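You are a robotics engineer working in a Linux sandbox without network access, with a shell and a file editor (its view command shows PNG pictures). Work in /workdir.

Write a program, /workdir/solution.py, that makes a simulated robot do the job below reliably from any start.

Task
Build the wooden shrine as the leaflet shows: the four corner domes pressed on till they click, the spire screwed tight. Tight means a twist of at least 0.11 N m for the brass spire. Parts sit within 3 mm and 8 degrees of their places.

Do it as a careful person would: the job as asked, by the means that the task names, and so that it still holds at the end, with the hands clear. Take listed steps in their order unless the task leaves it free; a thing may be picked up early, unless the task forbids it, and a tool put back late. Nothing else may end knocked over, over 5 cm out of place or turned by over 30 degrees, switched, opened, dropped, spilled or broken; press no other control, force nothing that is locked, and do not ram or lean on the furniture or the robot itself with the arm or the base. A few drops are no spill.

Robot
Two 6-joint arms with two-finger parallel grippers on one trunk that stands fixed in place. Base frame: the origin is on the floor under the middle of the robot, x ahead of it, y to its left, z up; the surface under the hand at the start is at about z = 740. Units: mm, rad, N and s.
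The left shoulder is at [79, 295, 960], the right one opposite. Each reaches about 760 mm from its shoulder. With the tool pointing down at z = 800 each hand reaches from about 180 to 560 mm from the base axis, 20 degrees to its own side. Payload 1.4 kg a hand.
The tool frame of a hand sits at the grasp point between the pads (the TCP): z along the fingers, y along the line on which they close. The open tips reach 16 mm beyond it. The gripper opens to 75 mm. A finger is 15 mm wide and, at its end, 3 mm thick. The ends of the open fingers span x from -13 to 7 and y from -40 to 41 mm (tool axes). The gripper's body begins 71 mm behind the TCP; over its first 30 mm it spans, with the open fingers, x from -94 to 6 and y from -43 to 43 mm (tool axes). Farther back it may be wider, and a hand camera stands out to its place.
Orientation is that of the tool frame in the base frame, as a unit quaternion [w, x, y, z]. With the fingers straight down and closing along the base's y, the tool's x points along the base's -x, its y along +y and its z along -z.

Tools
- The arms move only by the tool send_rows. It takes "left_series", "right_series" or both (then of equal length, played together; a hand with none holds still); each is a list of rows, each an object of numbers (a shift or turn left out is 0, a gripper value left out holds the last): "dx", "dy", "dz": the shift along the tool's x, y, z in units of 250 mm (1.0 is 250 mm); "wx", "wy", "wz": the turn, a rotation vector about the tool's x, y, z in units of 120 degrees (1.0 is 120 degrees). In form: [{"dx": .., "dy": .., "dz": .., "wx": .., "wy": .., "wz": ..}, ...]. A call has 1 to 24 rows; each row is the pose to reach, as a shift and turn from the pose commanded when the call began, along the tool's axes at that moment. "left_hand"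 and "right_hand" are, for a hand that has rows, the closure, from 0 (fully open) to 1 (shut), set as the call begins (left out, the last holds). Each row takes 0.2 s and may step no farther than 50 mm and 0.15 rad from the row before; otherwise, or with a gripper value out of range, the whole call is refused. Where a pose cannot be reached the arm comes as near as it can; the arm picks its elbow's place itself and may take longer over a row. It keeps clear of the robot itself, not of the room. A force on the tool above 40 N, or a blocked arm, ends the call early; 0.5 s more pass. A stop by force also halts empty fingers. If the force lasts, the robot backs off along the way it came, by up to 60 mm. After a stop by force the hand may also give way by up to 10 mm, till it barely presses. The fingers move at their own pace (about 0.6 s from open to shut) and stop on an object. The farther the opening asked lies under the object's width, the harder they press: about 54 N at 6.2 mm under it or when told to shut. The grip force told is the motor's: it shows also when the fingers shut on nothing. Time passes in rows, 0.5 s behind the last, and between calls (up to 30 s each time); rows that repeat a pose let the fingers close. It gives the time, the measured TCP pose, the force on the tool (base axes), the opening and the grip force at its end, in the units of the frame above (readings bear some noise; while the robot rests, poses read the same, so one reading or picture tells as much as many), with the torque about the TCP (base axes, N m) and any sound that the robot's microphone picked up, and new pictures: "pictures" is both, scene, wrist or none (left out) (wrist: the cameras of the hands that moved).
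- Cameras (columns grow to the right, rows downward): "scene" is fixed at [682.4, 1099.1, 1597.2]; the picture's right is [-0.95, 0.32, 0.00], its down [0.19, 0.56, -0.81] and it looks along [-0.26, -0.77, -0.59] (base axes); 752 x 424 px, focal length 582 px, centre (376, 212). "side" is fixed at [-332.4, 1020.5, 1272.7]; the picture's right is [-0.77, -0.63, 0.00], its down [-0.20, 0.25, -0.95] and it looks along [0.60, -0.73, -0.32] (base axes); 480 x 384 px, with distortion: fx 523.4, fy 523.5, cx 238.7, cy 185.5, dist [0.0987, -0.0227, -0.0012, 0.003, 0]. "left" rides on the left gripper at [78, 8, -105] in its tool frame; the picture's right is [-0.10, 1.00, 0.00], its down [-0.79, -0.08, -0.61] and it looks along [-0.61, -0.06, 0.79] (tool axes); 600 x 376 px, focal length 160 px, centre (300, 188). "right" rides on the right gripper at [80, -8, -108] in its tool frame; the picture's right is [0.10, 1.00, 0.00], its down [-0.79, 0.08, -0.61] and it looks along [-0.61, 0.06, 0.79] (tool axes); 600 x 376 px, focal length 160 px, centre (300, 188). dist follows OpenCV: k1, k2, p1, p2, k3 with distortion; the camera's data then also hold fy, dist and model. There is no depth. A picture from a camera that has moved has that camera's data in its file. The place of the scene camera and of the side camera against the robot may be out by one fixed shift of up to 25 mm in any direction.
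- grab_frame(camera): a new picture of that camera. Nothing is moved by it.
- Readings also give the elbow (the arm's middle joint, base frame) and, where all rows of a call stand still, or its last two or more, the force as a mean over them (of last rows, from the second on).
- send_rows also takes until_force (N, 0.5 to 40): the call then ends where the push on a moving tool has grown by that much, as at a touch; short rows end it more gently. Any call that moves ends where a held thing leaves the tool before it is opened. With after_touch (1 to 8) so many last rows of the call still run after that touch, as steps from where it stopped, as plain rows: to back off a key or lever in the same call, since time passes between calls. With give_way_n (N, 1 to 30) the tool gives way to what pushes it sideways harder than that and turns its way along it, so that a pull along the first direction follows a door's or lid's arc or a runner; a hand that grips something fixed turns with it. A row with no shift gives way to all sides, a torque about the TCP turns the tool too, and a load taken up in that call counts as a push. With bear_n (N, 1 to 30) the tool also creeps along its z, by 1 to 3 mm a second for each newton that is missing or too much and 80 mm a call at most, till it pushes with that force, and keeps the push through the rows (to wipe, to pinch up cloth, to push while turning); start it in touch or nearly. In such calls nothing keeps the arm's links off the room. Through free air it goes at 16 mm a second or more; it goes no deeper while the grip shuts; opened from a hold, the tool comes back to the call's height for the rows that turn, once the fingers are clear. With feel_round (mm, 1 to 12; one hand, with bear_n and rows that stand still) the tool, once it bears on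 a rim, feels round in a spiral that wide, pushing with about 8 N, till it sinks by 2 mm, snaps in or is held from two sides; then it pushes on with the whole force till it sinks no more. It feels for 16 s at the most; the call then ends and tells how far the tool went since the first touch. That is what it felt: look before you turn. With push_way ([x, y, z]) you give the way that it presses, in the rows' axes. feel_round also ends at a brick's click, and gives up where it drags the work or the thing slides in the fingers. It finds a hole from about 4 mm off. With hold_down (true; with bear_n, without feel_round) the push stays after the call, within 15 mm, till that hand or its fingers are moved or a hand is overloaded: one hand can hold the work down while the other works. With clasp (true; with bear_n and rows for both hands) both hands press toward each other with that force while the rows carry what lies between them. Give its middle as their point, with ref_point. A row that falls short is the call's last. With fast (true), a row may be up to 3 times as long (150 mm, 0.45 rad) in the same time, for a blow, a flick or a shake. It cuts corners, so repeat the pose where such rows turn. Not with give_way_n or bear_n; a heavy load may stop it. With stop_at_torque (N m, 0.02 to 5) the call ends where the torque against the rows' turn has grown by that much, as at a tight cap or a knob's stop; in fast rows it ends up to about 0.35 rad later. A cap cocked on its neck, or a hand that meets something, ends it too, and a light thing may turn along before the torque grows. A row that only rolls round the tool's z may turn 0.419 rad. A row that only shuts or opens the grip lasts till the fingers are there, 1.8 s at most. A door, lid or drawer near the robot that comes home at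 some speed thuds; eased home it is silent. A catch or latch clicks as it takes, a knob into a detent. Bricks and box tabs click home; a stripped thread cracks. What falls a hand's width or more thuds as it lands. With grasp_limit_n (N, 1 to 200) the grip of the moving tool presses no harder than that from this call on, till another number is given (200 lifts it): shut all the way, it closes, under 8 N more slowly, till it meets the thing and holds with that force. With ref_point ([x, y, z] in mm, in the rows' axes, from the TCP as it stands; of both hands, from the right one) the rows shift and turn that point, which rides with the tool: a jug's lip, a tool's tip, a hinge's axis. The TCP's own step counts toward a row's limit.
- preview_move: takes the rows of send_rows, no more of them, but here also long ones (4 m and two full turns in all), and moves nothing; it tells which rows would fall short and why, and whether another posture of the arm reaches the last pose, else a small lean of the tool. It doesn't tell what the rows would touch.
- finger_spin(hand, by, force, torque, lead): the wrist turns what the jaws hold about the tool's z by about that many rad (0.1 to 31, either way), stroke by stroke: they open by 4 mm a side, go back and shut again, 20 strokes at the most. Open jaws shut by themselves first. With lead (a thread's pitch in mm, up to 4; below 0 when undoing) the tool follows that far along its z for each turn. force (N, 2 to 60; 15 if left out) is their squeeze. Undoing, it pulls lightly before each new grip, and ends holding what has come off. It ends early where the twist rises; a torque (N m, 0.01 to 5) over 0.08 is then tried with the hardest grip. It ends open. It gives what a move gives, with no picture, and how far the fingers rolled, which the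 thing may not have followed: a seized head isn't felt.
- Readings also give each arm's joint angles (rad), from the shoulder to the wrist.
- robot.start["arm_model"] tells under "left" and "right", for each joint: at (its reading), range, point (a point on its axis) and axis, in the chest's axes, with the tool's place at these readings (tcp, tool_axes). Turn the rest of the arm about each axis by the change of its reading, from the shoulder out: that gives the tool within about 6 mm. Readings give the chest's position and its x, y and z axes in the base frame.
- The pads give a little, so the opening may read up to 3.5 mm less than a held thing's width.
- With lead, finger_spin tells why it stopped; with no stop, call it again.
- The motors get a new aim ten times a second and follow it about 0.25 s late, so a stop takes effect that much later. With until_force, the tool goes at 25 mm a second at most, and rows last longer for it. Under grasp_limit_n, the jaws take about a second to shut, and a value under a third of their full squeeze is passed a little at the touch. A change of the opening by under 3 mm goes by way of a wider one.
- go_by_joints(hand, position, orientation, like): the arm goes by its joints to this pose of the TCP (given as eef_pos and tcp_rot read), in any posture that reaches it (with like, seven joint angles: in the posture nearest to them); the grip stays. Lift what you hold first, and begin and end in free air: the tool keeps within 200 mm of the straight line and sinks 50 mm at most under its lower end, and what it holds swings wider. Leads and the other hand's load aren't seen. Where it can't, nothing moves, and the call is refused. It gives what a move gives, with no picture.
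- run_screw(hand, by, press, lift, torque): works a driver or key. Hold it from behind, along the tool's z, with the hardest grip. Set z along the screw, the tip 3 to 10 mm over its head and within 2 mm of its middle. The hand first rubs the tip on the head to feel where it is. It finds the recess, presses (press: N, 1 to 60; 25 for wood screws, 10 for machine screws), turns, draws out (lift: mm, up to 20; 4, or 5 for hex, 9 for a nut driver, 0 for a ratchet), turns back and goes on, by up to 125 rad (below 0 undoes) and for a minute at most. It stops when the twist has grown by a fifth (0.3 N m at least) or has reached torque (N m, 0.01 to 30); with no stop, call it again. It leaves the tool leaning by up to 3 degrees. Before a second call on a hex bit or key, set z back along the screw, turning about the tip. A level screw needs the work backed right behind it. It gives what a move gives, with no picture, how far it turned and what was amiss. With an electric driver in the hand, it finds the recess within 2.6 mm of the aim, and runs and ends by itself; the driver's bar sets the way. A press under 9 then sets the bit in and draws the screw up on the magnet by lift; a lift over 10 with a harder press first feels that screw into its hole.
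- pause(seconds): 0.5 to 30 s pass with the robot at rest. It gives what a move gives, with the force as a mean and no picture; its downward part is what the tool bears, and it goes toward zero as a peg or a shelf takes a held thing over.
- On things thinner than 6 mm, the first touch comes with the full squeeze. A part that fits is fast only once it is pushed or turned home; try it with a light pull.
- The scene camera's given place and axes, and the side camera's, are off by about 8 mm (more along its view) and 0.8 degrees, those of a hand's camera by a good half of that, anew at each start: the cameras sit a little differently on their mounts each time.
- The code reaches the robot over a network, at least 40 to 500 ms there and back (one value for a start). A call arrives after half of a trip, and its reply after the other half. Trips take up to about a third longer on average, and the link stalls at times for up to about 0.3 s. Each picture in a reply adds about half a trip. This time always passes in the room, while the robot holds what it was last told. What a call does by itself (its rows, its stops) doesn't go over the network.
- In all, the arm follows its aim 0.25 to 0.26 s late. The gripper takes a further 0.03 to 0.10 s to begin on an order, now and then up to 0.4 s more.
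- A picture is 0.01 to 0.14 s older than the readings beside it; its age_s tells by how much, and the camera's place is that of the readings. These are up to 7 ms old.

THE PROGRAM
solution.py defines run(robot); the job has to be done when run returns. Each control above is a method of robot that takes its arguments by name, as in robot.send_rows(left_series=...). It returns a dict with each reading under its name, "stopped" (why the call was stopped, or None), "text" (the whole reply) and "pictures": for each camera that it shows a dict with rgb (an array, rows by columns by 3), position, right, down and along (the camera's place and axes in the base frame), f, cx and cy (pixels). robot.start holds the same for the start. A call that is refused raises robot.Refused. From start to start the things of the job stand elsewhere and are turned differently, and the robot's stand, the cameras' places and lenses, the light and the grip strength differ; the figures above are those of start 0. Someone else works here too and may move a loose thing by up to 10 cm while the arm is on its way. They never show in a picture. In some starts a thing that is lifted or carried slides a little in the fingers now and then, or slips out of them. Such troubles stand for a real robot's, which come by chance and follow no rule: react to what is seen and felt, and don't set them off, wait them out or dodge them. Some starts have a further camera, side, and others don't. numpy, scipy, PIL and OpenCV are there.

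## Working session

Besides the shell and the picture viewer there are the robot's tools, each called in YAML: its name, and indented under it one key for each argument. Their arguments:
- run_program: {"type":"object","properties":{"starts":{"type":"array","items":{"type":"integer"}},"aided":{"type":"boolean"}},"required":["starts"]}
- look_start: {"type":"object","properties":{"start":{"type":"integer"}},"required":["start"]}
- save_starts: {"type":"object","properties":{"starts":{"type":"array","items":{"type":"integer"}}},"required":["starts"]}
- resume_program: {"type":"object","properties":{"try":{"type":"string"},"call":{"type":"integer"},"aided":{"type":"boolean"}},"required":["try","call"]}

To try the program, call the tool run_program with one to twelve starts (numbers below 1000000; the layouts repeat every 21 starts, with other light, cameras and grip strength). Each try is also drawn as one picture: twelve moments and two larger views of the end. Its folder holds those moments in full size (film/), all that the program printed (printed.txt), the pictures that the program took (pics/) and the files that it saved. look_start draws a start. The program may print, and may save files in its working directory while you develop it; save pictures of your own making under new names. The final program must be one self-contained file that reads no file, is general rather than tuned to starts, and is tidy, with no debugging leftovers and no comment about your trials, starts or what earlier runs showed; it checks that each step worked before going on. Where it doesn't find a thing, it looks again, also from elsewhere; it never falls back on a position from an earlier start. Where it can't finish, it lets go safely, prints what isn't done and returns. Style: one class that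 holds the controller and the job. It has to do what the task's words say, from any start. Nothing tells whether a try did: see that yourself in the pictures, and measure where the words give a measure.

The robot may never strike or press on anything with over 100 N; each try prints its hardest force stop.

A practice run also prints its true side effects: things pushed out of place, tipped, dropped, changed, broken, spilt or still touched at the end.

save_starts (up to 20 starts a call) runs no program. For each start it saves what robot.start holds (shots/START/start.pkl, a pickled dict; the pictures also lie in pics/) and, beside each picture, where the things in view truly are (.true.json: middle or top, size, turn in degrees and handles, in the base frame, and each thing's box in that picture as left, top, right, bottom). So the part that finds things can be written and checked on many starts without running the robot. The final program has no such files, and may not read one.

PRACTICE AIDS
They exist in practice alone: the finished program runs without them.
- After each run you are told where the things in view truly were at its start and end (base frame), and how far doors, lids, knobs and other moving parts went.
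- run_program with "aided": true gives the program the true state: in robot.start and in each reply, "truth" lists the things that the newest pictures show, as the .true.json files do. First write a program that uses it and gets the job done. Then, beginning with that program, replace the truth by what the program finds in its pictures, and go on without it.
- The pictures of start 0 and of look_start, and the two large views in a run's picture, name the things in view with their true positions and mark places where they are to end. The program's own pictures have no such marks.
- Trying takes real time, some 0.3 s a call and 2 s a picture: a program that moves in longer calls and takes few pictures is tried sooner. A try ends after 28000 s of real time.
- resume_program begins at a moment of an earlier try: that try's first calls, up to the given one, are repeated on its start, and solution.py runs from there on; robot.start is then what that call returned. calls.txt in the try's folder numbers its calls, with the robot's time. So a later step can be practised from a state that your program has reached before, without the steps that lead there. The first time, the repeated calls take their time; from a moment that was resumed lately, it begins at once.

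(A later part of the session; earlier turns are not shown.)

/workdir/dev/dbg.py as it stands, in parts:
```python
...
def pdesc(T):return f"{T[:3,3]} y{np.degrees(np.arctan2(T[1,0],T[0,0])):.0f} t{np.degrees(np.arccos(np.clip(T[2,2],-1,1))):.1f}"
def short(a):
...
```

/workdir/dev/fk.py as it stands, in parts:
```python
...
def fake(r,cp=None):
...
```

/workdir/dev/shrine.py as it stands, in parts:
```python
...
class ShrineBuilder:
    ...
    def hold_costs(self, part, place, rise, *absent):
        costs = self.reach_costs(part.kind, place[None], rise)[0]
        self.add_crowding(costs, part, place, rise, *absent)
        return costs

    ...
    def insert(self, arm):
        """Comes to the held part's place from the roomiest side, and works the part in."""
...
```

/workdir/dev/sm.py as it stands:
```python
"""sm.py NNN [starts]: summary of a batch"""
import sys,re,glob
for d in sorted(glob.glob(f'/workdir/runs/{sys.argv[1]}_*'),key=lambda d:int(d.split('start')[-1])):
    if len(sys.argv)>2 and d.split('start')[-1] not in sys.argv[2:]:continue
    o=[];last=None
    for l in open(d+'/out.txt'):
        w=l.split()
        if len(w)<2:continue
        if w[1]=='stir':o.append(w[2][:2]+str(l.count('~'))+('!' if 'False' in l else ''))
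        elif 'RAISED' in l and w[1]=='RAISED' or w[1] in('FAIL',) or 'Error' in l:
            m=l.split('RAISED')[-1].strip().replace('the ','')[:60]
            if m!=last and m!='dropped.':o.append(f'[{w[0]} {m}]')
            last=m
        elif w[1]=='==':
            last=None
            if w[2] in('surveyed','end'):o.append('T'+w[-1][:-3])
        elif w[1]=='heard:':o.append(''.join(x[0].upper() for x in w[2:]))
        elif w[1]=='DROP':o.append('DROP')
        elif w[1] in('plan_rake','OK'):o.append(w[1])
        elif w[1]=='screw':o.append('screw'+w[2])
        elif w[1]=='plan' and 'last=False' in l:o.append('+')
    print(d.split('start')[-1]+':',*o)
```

```bash
cd /workdir/dev; cat src/b_parts.py; cat dbg.py; cat fk.py | head -60
```

```text
# The kit.

TABLE = 740
BOARD_HALF, BOARD_HEIGHT = np.array([160, 400]), 9
TABLE_REACH = np.array([[-220, -605], [420, 590]])
ROOM = corners(box(GROUND, -60, 0, 450, 900, 230, 280) + box(GROUND, -60, 900, 900, 50, 0, -660))
UNSEEN_ROOM = corners(box(GROUND, 0, 2000, 900, 50, 0, -610) + box(GROUND, 0, 1030, 100, 900, 760))
BENCH = corners(box(GROUND, 808, 882, 138, 490) + box(GROUND, 890, 1700, 45, 45)
                + box(GROUND, 882, 1000, 42, 42, 60, 300) + box(GROUND, 882, 1000, 42, 42, 60, -300))
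ROUND = 24


def clearance(bodies, blocks, limit):
    """The room left around an arm in each of some postures. The robot keeps jaws and camera well off its own body."""
    return np.minimum(gaps(bodies, blocks, limit), gaps(bodies[:, [2, 5, 7, 9]], BENCH, limit + 28) - 28)


def kind(name, material, body, blocks, symmetry=1, pinches=(), rests=()):
    """A sort of part. A pinch is (point, widths along x and y, cost); a rest is a way that can point down."""
    grasps = []
    for point, widths, cost in pinches:
        for step, lean in product(range(0, ROUND, 1 if symmetry == ROUND else 6), (45, *range(-180, 180, 10))):
            width = widths[step % 12 != 6]
            if width:
                hold = pose(point, Z * step * 15 * DEG) @ about(Y, -lean * DEG) @ DOWN @ pose(-PAD)
                spots = moved(inverse(hold), corners(blocks)) - EYE
                unseen = 12 * max((spots[..., 0] / spots[..., 2].clip(1)).max() - 0.05, 0) + 3 * ramp(norm(spots).min(), 85, 50)
                least = step % (ROUND // symmetry)
                family = (*moved(about(Z, (least - step) * 15 * DEG), point).round().astype(int), least, lean)
                grasps.append((hold, width, cost + min(unseen, 6) * (body.radius < 100), family))
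    if grasps and symmetry < ROUND:
        hands = {width: corners(PALM + fingers(width + 4)) for width in {grasp[1] for grasp in grasps}}
        room = gaps(np.array([moved(hold, hands[width]) for hold, width, _, _ in grasps]), corners(blocks), 2)
        grasps = [grasp for grasp, gap in zip(grasps, room) if gap > 1]
    holds, widths, costs, families = zip(*grasps) if grasps else ((), (), (), ())
    poses, feet = [], body.points if rests else corners(blocks)
    for down in (-Z, *rests):
        rest = pose(spin=Rotation.align_vectors([-Z], [down])[0].as_rotvec())
        poses.append(pose(-np.r_[moved(rest, body.middle)[:2], moved(rest, feet)[..., 2].min()]) @ rest)
    return record(name=name, material=material, shape=body, blocks=corners(blocks), symmetry=symmetry, rests=poses,
                  holds=np.array(holds), widths=np.array(widths), costs=np.array(costs, float),
                  families=np.unique(families, axis=0, return_inverse=True)[1].ravel())


def by_family(sort, costs):
    """The least cost in each family of holds, which are the same but for the part's symmetry."""
    order = np.argsort(sort.families)
    return np.minimum.reduceat(costs[..., order], np.unique(sort.families[order], return_index=True)[1], -1)


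def turned_kind(name, profile, pinches, rests, holes=()):
    radius = max(r for _, r in profile)
    blocks = tapered((0, radius), (pinches[0] + 6, radius), profile[-1])
    return kind(name, BRASS, shape(lathe(BRASS, *profile), holes, 2), blocks, ROUND,
                [(Z * height, (2 * radius, 2 * radius), 4 * rank) for rank, height in enumerate(pinches)], rests)


def edge_pinches(width, height):
    """The pinches across a plate that has fallen flat."""
    return [((x, 0, height), (0, width), 5) for x in (6, -6)]


def plate_kind(name, half, height, spots):
    slabs = box(LIGHT, 0, height, 3, half)
    pinches = [((0, y, z), (6, 0), cost) for y, z, cost in spots] + edge_pinches(2 * half, height - 12) * (half < 36)
    return kind(name, LIGHT, shape(slabs), slabs, 2, pinches, [X])


def tier_kind(name, a, b):
    body = shape(box(DARK, 0, 12, a - 1.4, b - 1.4) + box(DARK, 12, 13, a, b)
                 + loft(DARK, rect(13, a, b), rect(20, a - 6.2, b - 8.3)), [rect(20, 6.4, 6.4)], 2)
    pinches = [(Z * 12, (2 * a, 2 * b * (b < 33)), 0)] + [((0, y, 12), (2 * a, 0), 1) for y in (b / 2, -b / 2)]
    return kind(name, DARK, body, box(DARK, 0, 20, a, b), 2, pinches, [Z, Y - 0.11 * Z])


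POSTS = [(63, 58), (63, -58), (-31, 58), (-31, -58)]
RACKS = box(LIGHT, 9, 22, 13, 100, -30, -245.5) + box(LIGHT, 9, 22, 13, 112, 45, -245.5) \
    + box(LIGHT, 9, 25, 16, 96, 125, -295.5)
BOARD_SLABS = RACKS + box(GROUND, 0, BOARD_HEIGHT, *BOARD_HALF)
SHEET = loft(PAPER, rect(0, 1, 210), rect(262, 1, 210, 152))
ROOF_SLABS = box(LIGHT, 0, 12, 67, 78) + box(DARK, 12, 70, 6, 6)

BOARD = kind('board', LIGHT, shape(RACKS, spacing=4), BOARD_SLABS)
LEAFLET = kind('leaflet', PAPER, shape(SHEET, spacing=8), SHEET + box(PAPER, 0, 40, 80, 200, 110))
PLINTH = kind(
    'plinth', DARK,
    shape(box(DARK, 13, 34, 83.8, 81.8) + box(DARK, 9, 13, 88.6, 86.6),
          [rect(34, 6.7, 6.7, *post) for post in POSTS] + [rect(34, 3.3, 45.4, 63), rect(34, 20.5, 25.5, 18)]
          + [ring for y in (58, -58) for ring in (rect(34, 33.4, 3.3, 16, y), circle(34, 9.5, -66, y))], 3.5),
    box(DARK, 0, 13, 89, 87) + box(DARK, 13, 26, 84, 82) + box(DARK, 26, 34, 40, 82, -44) + box(DARK, 26, 34, 22, 82, 62)
    + box(DARK, 26, 34, 22, 28, 18, 53.7) + box(DARK, 26, 34, 22, 28, 18, -53.7),
    1, [((18, y, 35.5), (0, 56), 0) for y in (53.7, -53.7)] + [((61.5, 0, 35.5), (45, 0), 0)])
ROOF = kind(
    'roof', LIGHT,
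    shape(ROOF_SLABS + lathe(BRASS, (70, 2.5), (84, 2.5)),
          [circle(12, 4.5, x - 16, y) for x, y in POSTS] + [rect(12, 2.75, 29.4, -54)], 3),
    ROOF_SLABS + box(BRASS, 70, 84, 3, 3), 1, [(Z * 42, (12, 12), 0), (Z * 58, (12, 12), 0.2)])
PILLAR = kind(
    'pillar', DARK,
    shape(box(DARK, 0, 12, 6.3, 6.3) + box(DARK, 12, 35, 11, 11) + box(DARK, 117.3, 127.3, 11, 11)
          + lathe(DARK, (35, 8.5), (41.5, 7.1), (48, 8.9), (101, 6.8), (104, 8.8), (108.6, 6.9), (117.3, 10.2))
          + lathe(BRASS, (127.3, 4), (148, 4))),
    box(DARK, 0, 127, 11, 11) + box(BRASS, 127, 148, 4, 4), 4,
    [(Z * 124.5, (22, 22), 0), (Z * 85, (15, 15), 3), (Z * 24, (22, 22), 3)], [X])
SEAT = kind(
    'seat', RED,
    shape(box(BRASS, 0, 18.2, 20, 25) + loft(RED, rect(18.2, 18, 23), rect(23, 18, 23), rect(26, 14, 19))),
    box(RED, 0, 26, 20, 25), 2, [(Z * 18, (40, 50), 0)], [X, Y, Z])
CREST = kind(
    'crest', BRASS,
    shape(loft(BRASS, *[rect(z, 2.5, half) for z, half in ((0, 29), (13, 29), (24, 22), (32, 12), (35, 2))])),
    box(BRASS, 0, 35, 2.5, 29), 1,
    [(Z * 22, (5, 0), 0), ((0, 13, 19.5), (5, 0), 1), ((0, -13, 19.5), (5, 0), 1)] + edge_pinches(58, 17), [X, -X])
SCREEN = plate_kind('back screen', 45, 112, [(y, z, abs(y) / 100) for y in (0, 32, -32) for z in (98, 82)])
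RAILING = plate_kind('railing', 33, 48, [(0, 39, 0), (22, 39, 0.5), (-22, 39, 0.5)])
PLATES = SCREEN, RAILING, CREST
LAMP = turned_kind('lamp', [(0, 9), (8.2, 9), (11, 3.9), (17.2, 5.3), (23.6, 3.9), (28.2, 10.4), (36.5, 10.5)],
                   [30, 5], [X - 0.04 * Z, Z])
DOME = turned_kind('dome', [(0, 10.8), (6, 10.8), (10.8, 11.7), (16.5, 10.4), (23, 2.5), (26, 2.9), (30.7, 0.3)],
                   [12], [X - 0.08 * Z, X + 0.23 * Z, X + 0.68 * Z], [circle(0, 5.8)])
SPIRE = turned_kind('spire', [(0, 12), (2, 12), (5, 8), (9.8, 12.8), (19, 13), (26, 6.8), (27, 8.5), (31.5, 3.7),
                              (42, 0.5)], [13], [X - 0.06 * Z, X + 0.52 * Z])
TIERS = [tier_kind('large tier', 28.5, 40), tier_kind('middle tier', 23, 32), tier_kind('small tier', 17.5, 24)]

# The leaflet's steps: part, what it goes on, its place there, how deep it goes in, and its slot in the racks.
STEPS = (
    [(SEAT, PLINTH, pose((18, 0, 28)), 6, None), (SCREEN, PLINTH, pose((63, 0, 24)), 10, (45, -300, 12))]
    + [(RAILING, PLINTH, pose((16, y, 24), Z * np.pi / 2), 10, (-30, slot, 12)) for y, slot in ((58, -191), (-58, -299))]
    + [(LAMP, PLINTH, pose((-66, y, 27)), 7, None) for y in (58, -58)]
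    + [(PILLAR, PLINTH, pose((x, y, 22)), 12, (125, -217 - 52 * i, 13)) for i, (x, y) in enumerate(POSTS)]
    + [(ROOF, PLINTH, pose((16, 0, 149)), 21, None)]
    + [(DOME, ROOF, pose((x - 16, y, 12)), 9, None) for x, y in POSTS]
    + [(tier, ROOF, pose(Z * z), 70 - z, None) for tier, z in zip(TIERS, (12, 32, 52))]
    + [(SPIRE, ROOF, pose(Z * 75), 9, None), (CREST, ROOF, pose((-54, 0, 4)), 8, (45, -175, 14))])
STOCKED_RACKS = kind('board', LIGHT, shape(
    RACKS + [(material, *np.split(hull + slot, 2)) for sort, _, _, _, slot in STEPS if slot
             for material, hull in zip(sort.shape.materials, sort.shape.hulls)], spacing=6), BOARD_SLABS)
import os;os.environ['OPENBLAS_NUM_THREADS']='1'
import sys,time,pickle,io,traceback
import shrine
from shrine import *
from rec import *
Record=SimpleNamespace
cv2.setNumThreads(1)
np.set_printoptions(precision=1,suppress=True,linewidth=190)
KINDS={k:v for k,v in vars(shrine).items() if isinstance(v,Record) and hasattr(v,'holds')}
KINDS.update({f'T{i}':t for i,t in enumerate(TIERS)})
CONST={**KINDS,**{k+'.s':v.shape for k,v in KINDS.items()}}
IDS={id(v):k for k,v in CONST.items()}
class P(pickle.Pickler):
    def persistent_id(s,o):return IDS.get(id(o))
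class U(pickle.Unpickler):
    def persistent_load(s,k):return CONST[k]
def pdesc(T):return f"{T[:3,3]} y{np.degrees(np.arctan2(T[1,0],T[0,0])):.0f} t{np.degrees(np.arccos(np.clip(T[2,2],-1,1))):.1f}"
def short(a):
    if isinstance(a,Record):
        if hasattr(a,'score'):return f"<{a.score:.2f} {a.size:.0f} {pdesc(a.place) if getattr(a,'place',None) is not None else ''}{' loose'*getattr(a,'loose',0)}>"
        if hasattr(a,'hold'):return f"<{a.arm.name} w{a.width:.0f} c{a.cost:.1f} last={bool(a.step)} {pdesc(a.goal)} lean{np.degrees(np.arccos(-.99999*(a.goal@a.hold)[2,2])):.0f}>"
        if hasattr(a,'tips'):return f'{a.arm.name} {pdesc(a.tool)} F{a.force} {a.tips[0]} {a.tips[-1]} {pdesc(a.end)}'
        if hasattr(a,'sits'):return f'above {a.above:.1f} {a.sits}'
        if hasattr(a,'place'):return pdesc(a.place)
        if hasattr(a,'rgb'):return f"v{a.n}"
        return getattr(a,'name',None) or a.kind.name+str((a.index-120)//6-3 if hasattr(a,'index') else '')
    if isinstance(a,np.ndarray):return pdesc(a) if a.shape==(4,4) else str(a)
    if isinstance(a,(list,tuple)):return '['+' '.join(map(short,a))+']'
    if isinstance(a,float):return f'{a:.2f}'
    return str(a)
class Debug(ShrineBuilder):
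    def __init__(s,robot,out='out.txt',save=True):
        s.out=open(out,'w') if isinstance(out,str) else out;s.save=save;s.base=0;s.depth=0;s.notes=[]
        s.vf=open('views.pkl','wb') if save else None
        with suppress(KeyError):super().__init__(robot)
    def say(s,*a):print(s.robot.n+s.base,*[short(x) for x in a],file=s.out,flush=True)
    def state(s,views=False):
        d={k:v for k,v in vars(s).items() if k not in('robot','out','vf','save','base')}
        if not views:d['views']=[]
        return d
    def checkpoint(s,tag):
        s.say('==',tag,f'cpu {time.process_time():.0f} clock',s.robot.last['clock'])
        if s.save:P(open(f'cp{s.robot.n+s.base}.pkl','wb')).dump(s.state())
    def restore(s,run,n):
        vars(s).update(U(open(f'/workdir/runs/{run}/cp{n}.pkl','rb')).load());s.base=n
        vars(s).setdefault('snaps',getattr(s,'clicks',0));vars(s).setdefault('pops',0);s.snags=[]
        for t in s.things:vars(t).setdefault('haunts',[])
        for a in s.arms:vars(a).setdefault('leg',None);vars(a).setdefault('engaged',False);vars(a).setdefault('adrift',False)
        for st,S in zip(s.steps,STEPS):vars(st).setdefault('turned',0);vars(st).setdefault('searches',0);st.goal=S[2];st.depth=S[3]
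    def snap(s,arm):
        s.flush_view();v=super().snap(arm);v.n=s.robot.n+s.base;s.__class__.cur=v;return v
    cur=None
    def flush_view(s):
        v=s.cur;s.__class__.cur=None
        if v is not None and s.vf:
            cam=s.camera(v.arm,v.angles)[0]
            P(s.vf).dump(dict(n=v.n,i=v.n-s.base,arm=v.arm.name,camera=cam,tool=s.chain(v.arm,v.angles)[0],hand=v.hands[0][2],hand2=(v.hands[1][2],s.chain(*v.hands[1][:2])[0]),held=next(((a.name,a.held.index) for a in s.arms if a.held),None),ground=v.arm.ground,bodies={t.index:(t.kind.shape,s.place(t)) for t in s.known()}));s.vf.flush()
    fuse=None;drops=0;luck=np.random.default_rng()
    def lift(s,arm,height):
        if height==24:s.fuse=int(s.luck.integers(4,30)) if s.luck.random()<s.drops*(arm.held.kind is not SCREEN)*(0.4 if arm.held.kind is ROOF else 1)*(arm.held.failures<0.6) else None
        return super().lift(arm,height)
    def send(s,*a,**k):
        s.flush_view()
        if s.fuse and len(a)==2+(len(a)>2 and a[2] is None) and a[0].held:
            arm,aims=a[:2]
            if len(aims)>=s.fuse:
                n,s.fuse=s.fuse,None;super().send(arm,aims[:n]);s.say('DROP',arm.held,s.place(arm.held))
                super().send(arm,list(aims[n:n+2]) or [arm.aim]*2,arm.opening+12);raise RuntimeError('dropped')
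            s.fuse-=len(aims)
        super().send(*a,**k)
        if hasattr(s,'tq') and len(a)>2:s.tq.append('|')
    def turn_spire(s,*a):
        r=super().turn_spire(*a);s.tq.append('%.0f'%(100*r)+'P'*('pop' in s.robot.last['text']));return r
    def read(s,reply):
        super().read(reply)
        for l in reply['text'].splitlines():
            if l.startswith('heard'):s.say(l)
    def persist(s,task,*a,**k):
        name=task.__name__
        if name in s.stop_at or name=='do_step' and s.steps.index(a[0]) in s.stop_at:s.checkpoint('stop');raise TimeoutError('stop')
        if name in('do_step','slide_plinth','review','reseat'):
            s.robot.limit=min(s.total,s.robot.last['clock']+s.cap+250*(name=='do_step' and a[0].kind in(SPIRE,LAMP)))
            s.checkpoint({'slide_plinth':'surveyed','do_step':'step'}.get(name,name)+(f' {s.steps.index(a[0])} {a[0].kind.name}' if name in('do_step','reseat') else ''))
        if name=='park':s.robot.limit=s.robot.last['clock']+100
        try:return super().persist(task,*a,**k)
        except TimeoutError:
            if not s.drops or name!='do_step' or s.robot.last['clock']>s.total:raise
            s.robot.limit+=100;return False
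    def do_step(s,step):
        if getattr(step,'hopeless',0):raise RuntimeError('hopeless')
        return super().do_step(step)
    def build_storey(s,steps):
        if not s.drops:return super().build_storey(steps)
        for r in range(2):
            for step in steps:
                if not step.done and not getattr(step,'hopeless',0) and not s.persist(s.do_step,step):
                    s.say('RAISED GAVE UP',step.kind.name);step.hopeless=1
                    for p in s.parts:p.haunts=[]
                    if step.kind in(PILLAR,ROOF,*TIERS):return False
                if step.kind in(DOME,SPIRE):s.fasten_domes()
            s.persist(s.review,attempts=2)
            if all(step.done or getattr(step,'hopeless',0) for step in steps):break
        return True
    stop_at=();cap=260;total=2600
    def track(s,view,thing,*a,**k):
        rel=lambda:inverse(s.camera(view.arm,view.angles)[0])@s.place(thing)@pose(thing.kind.shape.middle)
        s.refresh(view);A=rel();r=super().track(view,thing,*a,**k);d=twist(inverse(A)@rel())
        t=f"{thing.kind.name[:4]}:{r or 0:.2f}/{norm(d[:3]):.1f}/{norm(d[3:])/DEG:.1f}"
        if s.depth:s.notes.append(t)
        else:s.say('track',view,t)
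        return r
    def stir(s,arm,tool):
        s.ref=tool;step=arm.leg.step;s.path.clear();s.path.append('%.1f,%.1f,%.1f'%tuple(s.place(arm.held)[:3,3]-(tool@arm.held.local)[:3,3]))
        try:r=super().stir(arm,tool)
        finally:del s.ref
        s.say('stir',step.kind.name,r,*s.path);s.path.clear();return r
    path=[]
    def guide(s,arm,tools,point,force):
        r=super().guide(arm,tools,point,force)
        if hasattr(s,'ref'):s.path.append('~'*(len(tools)==7)+'%.1f,%.1f,%.1f'%tuple(moved(s.tool(arm),point)-moved(s.ref,point)))
        return r
    def screw(s,step):
        s.tq=[]
        try:return super().screw(step)
        finally:s.say('screw',step.turned,*s.tq);del s.tq
    def misfit(s,*a):
        r=super().misfit(*a)
        if norm(s.place(a[0])[:3,3]-(s.place(a[1].base)@r.goal)[:3,3])<35 and short(r)!=getattr(s,'lm',0):s.lm=short(r);s.say(r)
        return r
    def look(s,arm,*t):
        s.depth=1;s.notes=[]
        try:return super().look(arm,*t)
        finally:s.depth=0;s.say('look',arm.name[0],*s.notes)
def spy(name,args=()):
    def f(s,*a,**k):
        r=getattr(ShrineBuilder,name)(s,*a,**k)
        s.say(name,*[a[i] for i in args if i<len(a)],'->',r);return r
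    f.__name__=name
    if hasattr(ShrineBuilder,name):setattr(Debug,name,f)
for n,a in dict(identify=(0,1,2),register=(0,1),plan=(0,),take=(0,),follow=(1,),plan_strokes=(),plan_rake=(0,),choose_site=(),lay_aside=(0,)).items():spy(n,a)
shrine.print=lambda *a:None
def go(robot,resume=None,stop_at=(),cap=260,total=2600,then=None,drops=0):
    Debug.drops=drops
    b=Debug(Recorder(robot));b.robot.limit=620;Debug.stop_at=stop_at;Debug.cap=cap;Debug.total=total
    shrine.print=lambda m:b.say('RAISED' if m.startswith('Setback') else 'FAIL' if m.startswith('Not') else 'OK',m.replace('Setback: ',''))
    try:
        if resume:b.restore(*resume);b.robot.limit=1e9;Debug.survey=lambda s:True
        if any(s.done for s in b.steps):Debug.choose_site=lambda s,h:s.plinth.local
        if then:then(b)
        else:b.build();b.finish()
    except (RuntimeError,TimeoutError) as e:print(e);b.say('FAIL',e)
    except Exception:b.say(traceback.format_exc());print(traceback.format_exc()[-300:])
    b.flush_view();b.checkpoint('end')
    print(sum(s.done for s in b.steps),b.snaps-b.pops,round(time.process_time()))
"""fk.py RUNS: the whole job on an ideal robot without pictures"""
from sv import *
class Fake:
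    class Refused(Exception):pass
    def __init__(s,b):
        s.b=b;s.n=0;s.last={'clock':0};s.P={a.name:a.aim for a in b.arms};s.Q={a.name:a.angles for a in b.arms};s.S={a.name:a.shoulder for a in b.arms};s.O={a.name:a.opening for a in b.arms}
    def send_rows(s,**k):
        s.n+=1;r=dict(stopped=None,text='',clock=s.last['clock'])
        for n in s.P:
            if n+'_series' in k:
                T=[np.eye(4)]+[pose(*(np.array([w[c] for c in ROW_KEYS])*ROW_UNITS).reshape(2,3)) for w in k[n+'_series']]
                for A,B in zip(T,T[1:]):
                    d=twist(inverse(A)@B)
                    if norm(d[:3])>50 or norm(d[3:])>.15:raise s.Refused(str(d))
                for q in joint_angles(inverse(s.S[n])@s.P[n]@np.array(T)):s.Q[n]=np.clip(s.Q[n],q-TRAIL,q+TRAIL)
                s.P[n]=s.P[n]@T[-1];r['clock']+=.6+.2*len(T)
                if n+'_hand' in k:s.O[n]=75*(1-k[n+'_hand']) or s.w
            R=s.S[n]@link_frames(s.Q[n])[-1];r.update({n+'_eef_pos':R[:3,3],n+'_tcp_rot':np.roll(Rotation.from_matrix(R[:3,:3]).as_quat(),1),n+'_opening':s.O[n],n+'_contact_force':[0,0,0],n+'_torque':[0,0,.5*(s.O[n]<30)]})
        s.last=r;return r
def fake(r,cp=None):
    b=rebuild(r,cp,9999);b.out=io.StringIO() if 'v' not in sys.argv else sys.stdout;b.robot=Fake(b);b.o=o=[]
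    if rundir(r)=='023_start15':b.register(b.parts[15],pose((783,286,740),Z*6*DEG))
    if rundir(r)=='023_start0':b.register(b.parts[15],pose((365,417,749),Z*-8*DEG))
    b.look=lambda arm,*t:[.9]*len(t);b.snap=lambda arm:None;b.track=lambda *a:.9;b.robot.w=20
    def search(w):
        for p in w:
            if p.haunts:b.assume(p,*p.haunts[0],np.eye(6));p.haunts=[]
    def take(p,leg,*a):
        b.robot.w=leg.width
        if leg.cost>10.5 or p is b.plinth:o.append(f'{p.kind.name[:3]}:{leg.cost:.0f}{"+"*(not leg.step)}')
        if p is b.plinth:o.append(f'{(leg.goal-p.local)[:2,3]}{twist(inverse(p.local)@leg.goal)[5]/DEG:.0f}')
        ShrineBuilder.take(b,p,leg,*a)
    def press(arm):b.snaps+=1;return True
    def watch(arm):
        ShrineBuilder.watch(b,arm);w=b.other(arm);d=b.camera(w,w.angles)[0][:3,3]-b.place(arm.held)[:3,3]
        if 'w' in sys.argv:o.append(f"{arm.held.kind.name[:2]}{-d@b.camera(w,w.angles)[0][:3,2]:.0f}/{np.arccos(abs(unit(d)@b.tool(arm)[:3,1]))/DEG:.0f}" if len(arm.leg.eyes)>1 else 'NONE')
    b.press=press;b.watch=watch
    def rake(p,s):o.append('RAKE');ShrineBuilder.rake(b,p,s)
    b.take=take;b.search=search;b.rake=rake;shrine.print=lambda m:o[-1:]==[m[9:]] or o.append(m[9:])
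    return b
if __name__=='__main__':
  for r in sys.argv[1:]:
    if r in 'vw':continue
    b=fake(r);t=time.time();b.survey=lambda:True;b.o.append(f'R{b.rehearse(b.plinth.local):.0f}');b.build();b.finish()
    print(r,f"{time.time()-t:.0f}s clock {b.robot.last['clock']:.0f}",*b.o)
```

```bash
cd /workdir/dev; ls ../runs | grep -E '^03[234]_' | tr '\n' ' '; cat sv.py | head -50; cat src/f_plan.py
```

```text
032_start100 032_start101 032_start104 032_start84 032_start88 032_start91 032_start93 032_start94 032_start95 032_start97 032_start98 032_start99 033_start104 033_start15 033_start20 033_start36 033_start57 033_start99 034_start102 034_start63 034_start73 034_start74 034_start78 034_start83 034_start85 034_start87 034_start89 034_start90 034_start92 034_start96 """sv.py RUN n1 n2 ... [s=scale] [c=l,t,r,b] [k=cols] [raw] [on=INDEX r=px]; a-b gives a range"""
from dbg import *
import geo,glob
def rundir(r):
    return r if '_' in r else sorted(glob.glob(f'/workdir/runs/*_start{r}'))[-1].split('/')[-1]
def load_views(run):
    f=open(f'/workdir/runs/{run}/views.pkl','rb');L=load(run);V={}
    try:
        while 1:d=U(f).load();d['pic']=L[d['i']][1]['pictures'][d['arm']];V[d['n']]=d
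    except (EOFError,KeyError,IndexError):return V
def mk(d):
    p=d['pic'];return Record(rgb=cv2.imdecode(p['rgb'],1),focal=p['f'],centre=np.array([p['cx'],p['cy']])-.5,camera=d['camera'],bodies={**d['bodies'],-1:(d['hand'],d['tool']),**({-2:d['hand2']} if 'hand2' in d else {})},n=d['n'])
def draw(v,sc=1.2,crop=(0,0,600,280),raw=False):
    l,t,r,b=crop;M=np.array([[sc,0,(.5-l)*sc-.5],[0,sc,(.5-t)*sc-.5]])
    im=cv2.warpAffine((255*(v.rgb/255.)**.75).astype('uint8')[...,::-1],M,(int((r-l)*sc),int((b-t)*sc)),flags=cv2.INTER_CUBIC)
    for i,(body,pl) in v.bodies.items():
        if i>=0 and not raw:
            for u,w in outline(v,body,pl,i).pixel@M[:,:2]+M[:,2]:cv2.circle(im,(int(u*16),int(w*16)),4,(0,255,0),-1,cv2.LINE_AA if sc>2.5 else cv2.LINE_8,4)
    cv2.putText(im,str(v.n),(3,13),0,.45,(255,0,0),1);return im
def rebuild(run,cp=None,lo=0):
    run=rundir(run);R=Replay(run);b=Debug(R,sys.stdout,False)
    cp=cp or min(int(f.split('cp')[-1][:-4]) for f in glob.glob(f'/workdir/runs/{run}/cp*.pkl'))
    b.restore(run,cp);b.base=0
    for i,(a,r) in enumerate(R.log[:cp+1]):
        if i>lo and r['pictures']:
            R.n=i-1;arm=b.arms['right' in r['pictures']];arm.angles=TUCKED;b.views.append(b.snap(arm))
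    return b
if __name__=='__main__':
    V=load_views(rundir(sys.argv[1]));o=dict(a.split('=') for a in sys.argv if '=' in a);ns=[]
    for a in sys.argv[2:]:
        if a[0].isdigit():lo,hi=(a.split('-')*2)[:2];ns+=[n for n in V if int(lo)<=n<=int(hi)]
    out=[];sc=float(o.get('s',1.2))
    for n in ns:
        v=mk(V[n]);c=eval(o.get('c','0,0,600,280'))
        if 'on' in o:
            i=120+6*(3+int(o['on']));R=int(o.get('r',50))
            if i in v.bodies:body,pl=v.bodies[i];u,w=project(v,moved(inverse(v.camera)@pl,body.middle))
            else:u,w=300,130
            c=(u-R,w-R,u+R,w+R)
        out.append(draw(v,sc,c,'raw' in sys.argv))
    geo.sheet(out,int(o.get('k',max(1,min(len(out),1450//out[0].shape[1])))))

    # Planning.

    def reach_costs(self, sort, places, rises):
        """How awkward each hold is for each arm with the part at each place; infinite where it is out of reach."""
        tools = places[:, None] @ sort.holds
        leans = np.arctan2(-tools[..., 2, 0], -tools[..., 2, 2])
        place, hold = np.nonzero((tools[..., 2, 2] < 0.1) & (moved(tools, (102, 0, -98))[..., 2] > TABLE))
        tools, costs = tools[place, hold], np.full((len(places), 2, len(sort.holds)), np.inf)
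        stations = tools, pose(np.outer(np.broadcast_to(rises, len(places)), Z))[place] @ tools
        for number, arm in enumerate(self.arms if len(tools) else ()):
            room = np.min([joint_room(self.angles_for(arm, station)) for station in stations], 0)
            cost = sort.costs[hold] + 0.8 * (leans[place, hold] - 15 * DEG) ** 2 + (0.25 / room) ** 2
            cost += sum(3 * ramp(norm(moved(tools, EYE) - snag), 120, 30) for snag in self.snags)
            costs[place, number, hold] = np.where(room > 0.06, cost, np.inf)
        return costs

    def add_crowding(self, costs, part, place, rise, *absent):
        """Adds to the costs at one place how near each hold brings the arm to other things."""
        blocks = self.obstacles(part, *absent)
        for row, arm in zip(costs, self.arms):
            hold = np.nonzero(np.isfinite(row))[0]
            for lift, back in ((1.5, 0), (7, 0), (4, 25), (4, 50), (rise, 0)):
                if len(hold):
                    tools = pose(Z * lift) @ place @ part.kind.holds[hold] @ pose(-Z * back)
                    body = self.arm_blocks(arm, self.angles_for(arm, tools), part.kind.widths[hold] + JAW_ROOM)
                    gap = np.minimum(gaps(body[:, :6], blocks, 25) / 2, clearance(body[:, :10], blocks, 12.5))
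                    row[hold] += np.where(gap > 0.8, (3 / gap) ** 2, np.inf)
                    hold = hold[gap > 0.8]

    def hold_costs(self, part, place, rise, *absent):
        costs = self.reach_costs(part.kind, place[None], rise)[0]
        self.add_crowding(costs, part, place, rise, *absent)
        return costs

    def free_places(self, part, shunned):
        """Random poses in which the part could be set down flat, well clear of other things and of a shunned spot."""
        sort = part.kind
        spots = self.random.uniform([235, -1, 0], [520, 1, 0], (6000, 3))
        spots[:, 1] = spots[:, 1] * 120 + spots[:, 1] ** 3 * 360
        spots[:, 2] = self.floor(spots)
        steady = 2 if sort.symmetry == ROUND else len(sort.rests)
        rests = np.array(sort.rests)[self.random.integers(-1, steady, len(spots)).clip(int(sort is PILLAR))]
        places = pose(spots, np.outer(self.random.uniform(-np.pi, np.pi, len(spots)), Z)) @ rests
        body = moved(places, sort.blocks)
        beyond = self.beyond_board(body)
        good = ((beyond.max((1, 2)) < -6) | (beyond.min((1, 2)) > 8)) & self.on_table(body, 12).all((1, 2))
        if shunned is not None:
            good &= norm(body - shunned).min((1, 2)) > 180
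        blocks = self.obstacles(part)
        blocks = blocks[blocks[..., 2].max(1) > TABLE + BOARD_HEIGHT + 4]
        return places[good][gaps(body[good], blocks, 16) > 15][:200]

    def plan(self, part, step, shunned=None):
        """The first leg of the best way to a step's place. With a spot to shun, it ends on the table away from that."""
        sort, base = part.kind, self.place(step.base)
        places = np.array([self.place(part), base @ step.goal])
        if sort is not PLINTH and not (sort in PLATES and part.parent):
            places = np.concatenate([places, self.free_places(part, shunned)])
        rises = np.r_[20, step.depth + 6, np.full(len(places) - 2, 20)]
        for count in (2, len(places)):
            costs, checked = self.reach_costs(sort, places[:count], rises[:count]), set()
            costs += self.random.uniform(0, part.failures, costs.shape[1:])
            costs[1] += (7 if sort.symmetry == ROUND else 3) * ramp((places[1] @ sort.holds)[:, 2, 2], -0.55, 0)
            costs[2:] += (5 if sort in TIERS else 1.5) * (places[2:count, 2:3, 2:3] < 0.9)
            best = by_family(sort, costs).reshape(count, -1)
            legs = np.array([(row + best).min(1) + LEG_COST for row in best])
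            while True:
                if shunned is not None:
                    legs[0, 1] = legs[1, 0] = np.inf
                totals, before = dijkstra(legs, indices=1, return_predecessors=True)
                way = [0]
                while before[way[-1]] >= 0:
                    way.append(before[way[-1]])
                if checked >= set(way):
                    break
                for stop in set(way) - checked:
                    self.add_crowding(costs[stop], part, places[stop], rises[stop])
                    best[stop] = by_family(sort, costs[stop]).ravel()
                    legs[stop] = legs[:, stop] = (best[stop] + best).min(1) + LEG_COST
                    checked.add(stop)
            if totals[0] < (2 * LEG_COST + 3 if count < len(places) else np.inf):
                number, family = divmod((best[0] + best[way[1]]).argmin(), best.shape[1] // 2)
                take, give = (np.where(sort.families == family, costs[stop, number], np.inf).argmin() for stop in way[:2])
                goal = places[way[1]] @ sort.holds[give] @ inverse(sort.holds[take])
                return record(arm=self.arms[number], hold=sort.holds[take], width=sort.widths[take], cost=totals[0],
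                              opening=sort.widths[take] + JAW_ROOM * (2 if sort is SCREEN else 1),
                              step=step if way[1] == 1 else None, goal=inverse(base) @ goal if way[1] == 1 else goal)
        return None

    def slides(self, part):
        """How a fingertip can shift a lying part: pushed at a side or round by one end, or pulled by the hole in its top."""
        block = moved(self.place(part), part.kind.blocks[0])
        middle, halves = block.mean(0), (block[[1, 3, 4]] - block[0]) / 2
        short, long, up = sorted(halves, key=lambda half: (abs(unit(half)[2]) > 0.7, norm(half)))
        top, low = middle + up * np.sign(up[2]), middle - up * np.sign(up[2]) + 6 * Z
        for way in moved(about(Z, np.arange(ROUND) * 15 * DEG), 10 * X) if part.kind in TIERS else ():
            yield top - 0.25 * way - 2 * Z, pose(np.outer(np.arange(23), way)), 3
        for side in short, -short, long, -long:
            yield low + side + 5 * unit(side), pose(np.outer(np.arange(-1, 7), -10 * unit(side * [1, 1, 0]))), 0
        for side, end in product((short, -short), (long, -long)):
            pivot, spin = middle - 0.6 * end, Z * np.sign(np.cross(side, end)[2]) * 8 / norm(end)
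            tip = low + side + 5 * unit(side) + 0.7 * end
            yield tip, pose(pivot, np.outer(np.arange(-1, 2 / norm(spin)), spin)) @ pose(-pivot), 0

    def strokes(self, part):
        """The slides of a part, of each length for which they stay clear. Heights count tenfold, so low steps stop it too."""
        sort, start, tall = part.kind, self.place(part), np.array([1, 1, 10])
        blocks, lifted = self.obstacles(part) * tall, pose(Z * (13 if self.on_edge(sort, start) else 5))
        least = min(gaps(moved(lifted @ start, sort.blocks)[None] * tall, blocks, 4)[0] - 0.5, 3)
        flat = pose(-Z * self.floor(self.middle(part))) @ self.resting(sort, start)
        for tip, motions, force in self.slides(part):
            body, tips = moved(lifted @ motions @ start, sort.blocks), moved(motions, tip)
            tips[:, 2] = np.maximum(tips[:, 2], self.floor(tips) + 5)
            ends = pose(np.outer(self.floor(body.mean((1, 2))), Z)) @ motions @ flat
            room = gaps(body * tall, blocks, 30)
            free = (room > least - 6 * (not force)) & self.on_table(body, 12).all((1, 2))
            for i in range(2, np.r_[free[1:], False].argmin() + 1):
                yield record(tips=tips[:i + 1], end=ends[i], force=force, room=room[i])

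    def rake_posture(self, part, stroke):
        """Adds to a stroke the arm, and the pose of its shut hand, that can best lead a fingertip along it."""
        yaws, leans, rolls = np.array(list(product(range(-180, 180, 10), range(0, 80, 5), range(-90, 91, 15)))).T * DEG
        turns = about(Z, yaws) @ about(Y, -leans) @ DOWN @ about(Z, rolls)
        points = FINGERTIPS[moved(turns, FINGERTIPS)[..., 2].argmin(1)]
        marks = [0, len(stroke.tips) // 2, -1]
        stations = pose(np.r_[stroke.tips[marks], stroke.tips[:1] + 25 * Z])[:, None] @ turns @ pose(-points)
        blocks, own, options = self.obstacles(part), moved(self.place(part), part.kind.blocks), []
        for arm in self.arms:
            angles = self.angles_for(arm, stations)
            room = joint_room(angles).min(0)
            costs = (0.13 / room.clip(0.01)) ** 2 + 4 * leans ** 2 - turns[:, :3, 0] @ (2 * unit(stroke.tips[-1] - stroke.tips[0]) - 2 * Z)
            for i in np.argsort(costs)[:min((room > 0.04).sum(), 300)]:
                body = self.arm_blocks(arm, angles[:, i], 0)
                beside = stroke.force or (gaps(body[:1], own, 3)[0] > 2
                                          and gaps(body[2:3], moved(stroke.end, part.kind.blocks), 0)[0] > -8)
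                body[:, 6::2] += 12 * Z
                if beside and clearance(body, blocks, 10).min() > 8:
                    options.append((costs[i], arm, stations[0, i], points[i]))
                    break
        if options:
            _, stroke.arm, stroke.tool, stroke.point = min(options, key=lambda option: option[0])
        return bool(options)

    def last_stroke(self, part):
        """The best stroke after which a hold reaches the part. Where a push ends is less sure than where a pull does."""
        strokes = list(self.strokes(part))
        places = np.reshape([stroke.end for stroke in strokes], (-1, 4, 4))
        costs = self.reach_costs(part.kind, places, 20)
        for row, stroke in zip(costs, strokes):
            row += len(stroke.tips) / 10 + 2 * (not stroke.force) + 3 * self.on_edge(part.kind, stroke.end)
            row += self.random.uniform(0, part.failures)
        best = np.argsort(costs.min((1, 2)))[:100]
        for i in best:
            self.add_crowding(costs[i], part, places[i], 20)
            strokes[i].cost = costs[i].min()
        strokes = sorted((strokes[i] for i in best if np.isfinite(strokes[i].cost)), key=lambda stroke: stroke.cost)
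        return next((stroke for stroke in strokes[:20] if self.rake_posture(part, stroke)), None)

    def plan_rake(self, part):
        """A stroke that brings a part within reach, or else the best one to go before such a stroke."""
        def remoteness(place):
            return min(norm(place[:2, 3] - arm.shoulder[:2, 3]) for arm in self.arms)

        start, options = part.local, []
        if stroke := self.last_stroke(part):
            return stroke
        strokes = [stroke for stroke in self.strokes(part) if stroke.room > 12 and len(stroke.tips) % 4 == 2]
        for stroke in sorted(strokes, key=lambda stroke: remoteness(stroke.end))[:14]:
            if self.rake_posture(part, stroke):
                part.local = stroke.end
                sequel, gain = self.last_stroke(part), remoteness(start) - max(remoteness(part.local), 450)
                part.local = start
                if sequel or gain > 22:
                    options.append(((sequel.cost if sequel else 100) - gain / 30, stroke))
        return min(options, key=lambda option: option[0])[1] if options else None
```

```bash
cd /workdir/dev; (timeout 560 python3 fk.py 034_start85 034_start87 034_start90 034_start73 034_start74 034_start96 > /tmp/a.txt 2>&1 &) ; timeout 560 python3 fk.py 032_start84 032_start88 032_start91 032_start93 032_start97 032_start98 > /tmp/b.txt 2>&1; sleep 20; cat /tmp/a.txt /tmp/b.txt | cut -c1-260
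```

```text
032_start84 19s clock 644 R4 pil:11 e is built.
032_start88 29s clock 715 R1 pil:25+ pil:26+ pil:14 pil:12 lar:13+ e is built.
032_start91 72s clock 557 R0 the dome is out of reach. the spire is out of reach. the dome is out of reach. the spire is out of reach. the dome is out of reach. the spire is out of reach.  the dome is not fitted; the spire is not fitted.
032_start93 37s clock 706 R1 roo:12+ dom:17+ spi:12+ e is built.
032_start97 33s clock 694 R0 dom:13+ lar:14+ e is built.
032_start98 50s clock 720 R41 lam:11+ pli:6 [-29.7  29.7]0 lam:17+ lar:14+ e is built.
```

```bash
cd /workdir/dev; sleep 30; cat /tmp/a.txt | cut -c1-260; cat > /tmp/q.py <<'E'
import sys;sys.path.insert(0,'/workdir/dev')
from fk import *
b=fake('032_start91')
for p in b.parts:
    if p.parent is None and p.local is not None:print(short(p),pdesc(p.local), b.hold_costs(p,p.local,20).min(1))
E
python3 /tmp/q.py | cut -c1-200; python3 sm.py 032 91 | cut -c1-600; grep -n "PALM\|RAIL\|FOREARM\|WRIST" src/a_geometry.py
```

```text
seat0 [ 316.8 -335.8  749.4] y132 t0.2 [inf 0.6]
lamp4 [209.1 -80.7 740. ] y-4 t0.1 [1.3 0.9]
lamp5 [287.   15.8 749. ] y-0 t0.1 [0.4 0.4]
roof10 [458.  234.  748.5] y173 t0.2 [0.4 3.1]
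dome11 [199.1 242.3 740.1] y-3 t0.1 [inf inf]
dome12 [468.1 120.2 748.9] y5 t0.0 [0.6 1.1]
dome13 [ 249.5 -189.1  749.5] y-0 t1.0 [0.7 0.6]
dome14 [ 358.8 -126.2  749. ] y-7 t0.1 [0.7 0.5]
large tier15 [449.8 406.3 747.9] y31 t7.9 [0.5 inf]
middle tier16 [621.9 279.3 740.4] y-12 t0.1 [0.8 inf]
small tier17 [307.8 336.7 749.4] y110 t0.1 [0.5 inf]
spire18 [214.1  56.6 760.2] y-6 t117.5 [inf inf]
91: T400 T400 se0 ba2 ra0 ra1 la0 [304 lamp is not where it was.] la1 pi2 pi4 pi3 pi0 [604 railing is out of reach.] [669 railing is out of reach.] [724 724 FAIL Not done: seat is not fitted; railing is not fitted] T1368
217:FOREARM = corners(box(GRIPPER, 25, 95, 125, 38, 155))
218:WRIST = corners(box(GRIPPER, -105, 30, 62, 36, 28))
220:RAIL = box(GRIPPER, -88, -58, 51, 46, -44)
221:PALM = (box(GRIPPER, -101, -70, 50, 43, -44) + box(GRIPPER, -200, -101, 33, 33, -44)
```

```bash
cd /workdir/dev; cat /tmp/a.txt | cut -c1-260; sed -n 205,240p src/a_geometry.py; diff <(cat src_032/b_parts.py) src/b_parts.py | head -30; ls ../runs | grep -E 'start(7|28|49|70|91)$'; ls body*.py; cat body2.py | head -40
```

```text
    return result


# The arm as built. Poses are taken from its shoulder, angles in the order of its six joints.

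LINKS = np.array([[0, 0, 0], [20, 0, 0], [0, 0, 264], [245, 0, 60], [0, 0, -74], [0, 0, 0]], float)
AXES = np.array([Z, Y, Y, Y, X, Z])
FLANGE = pose((-44, 0, -166.3)) @ DOWN
LIMITS = np.array([[-2.0, -1.0, -1.17, -3.106, -1.535, -2.059], [2.0, 2.059, 1.483, -0.035, 1.535, 2.059]])
LINK_WEIGHTS = np.array([0, 14.4, 9.6, 4.6, 3.9, 6.9])
LINK_MIDDLES = np.array([[0, 0, 0], [0, 0, 132], [122, 0, 30], [50, 0, -59], [0, 0, 0], [-10, 0, -65]], float)
PAD, EYE = np.array([1.0, 0, 10]), np.array([79, 0, -106])
FOREARM = corners(box(GRIPPER, 25, 95, 125, 38, 155))
WRIST = corners(box(GRIPPER, -105, 30, 62, 36, 28))
BERTHS = corners(box(GRIPPER, 0, 320, 60, 60)), corners(box(GRIPPER, -45, 100, 120, 62, 60))
RAIL = box(GRIPPER, -88, -58, 51, 46, -44)
PALM = (box(GRIPPER, -101, -70, 50, 43, -44) + box(GRIPPER, -200, -101, 33, 33, -44)
        + box(GRIPPER, -128, -108, 42, 8, 30) + box(GRIPPER, -132, -98, 17, 22, 85))


def fingers(opening):
    def ring(z, back, thickness, side):
        return rect(z, (7 - back) / 2, thickness / 2, (7 + back) / 2, side * (opening + thickness) / 2)

    return [slab for side in (1, -1) for slab in loft(
        GRIPPER, ring(16, -3, 3, side), ring(-31, -51, 17.5, side))
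        + loft(GRIPPER, ring(-31, -90, 17.5, side), ring(-70, -92, 33, side))]


FINGERTIPS = rect(16, 3, 3, 2)


def link_frames(angles):
    frames = [np.eye(4)]
    for i in range(6):
        frames.append(frames[-1] @ pose(LINKS[i], np.multiply.outer(angles[..., i], AXES[i])))
10c10,11
< BENCH = corners(box(GROUND, 808, 882, 138, 490) + box(GROUND, 890, 1700, 45, 45))
---
> BENCH = corners(box(GROUND, 808, 882, 138, 490) + box(GROUND, 890, 1700, 45, 45)
>                 + box(GROUND, 882, 1000, 42, 42, 60, 300) + box(GROUND, 882, 1000, 42, 42, 60, -300))
15,16c16,17
<     """The room left around an arm in each of some postures. The robot keeps its jaws well off its own bench."""
<     return np.minimum(gaps(bodies, blocks, limit), gaps(bodies[:, [2, 7, 9]], BENCH, limit + 28) - 28)
---
>     """The room left around an arm in each of some postures. The robot keeps jaws and camera well off its own body."""
>     return np.minimum(gaps(bodies, blocks, limit), gaps(bodies[:, [2, 5, 7, 9]], BENCH, limit + 28) - 28)
23c24
<         for step, lean in product(range(0, ROUND, 1 if symmetry == ROUND else 6), range(-180, 180, 10)):
---
>         for step, lean in product(range(0, ROUND, 1 if symmetry == ROUND else 6), (45, *range(-180, 180, 10))):
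022_start7
028_start49
032_start91
body.py
body2.py
body3.py
from sv import *
import re
ev,ok=pickle.load(open('body.pkl','rb'))
def blocks(n,R,o):
    S=pose((60,300 if n=='left' else -300,960));q=joint_angles(inverse(S)@R);F=[S@f for f in link_frames(q)]
    return np.concatenate([moved(F[2],FOREARM),moved(F[3],WRIST),moved(F[6],corners(PALM+fingers(o)))]),F
last=None
for run,i,n,R,o,m,k in ev:
    if last is not None and norm(last-R[:3,3])<6:continue
    last=R[:3,3];B,F=blocks(n,R,o)
    w=re.search(r'\(row (\d+): (.*?);',m)
    print(run[:3]+run[9:],i,n[0],'end' if str(k) in m.split('(')[0] else 'mid',w[2][-12:],R[:3,3].round(),'z',(R[:3,2]*10).round(),'x',(R[:3,0]*10).round(),'o%.0f'%o,*[round(gaps(b[None,None],BENCH,200)[0]) for b in B])
print(len(ok))
print({m.split('can:')[1].split('(')[0]+'('+m.split('(')[1][:7]+'/'+str(k) for *_,m,k in ev})
G=[]
for n,R,o in ok:
    if R[0,3]<360 and R[2,3]<960:
        B,F=blocks(n,R,o);G.append([gaps(b[None,None],BENCH,80)[0] for b in B])
G=np.array(G);print(len(G));print(np.sort(G,0)[[0,1,3,10,30,100]].round())
```

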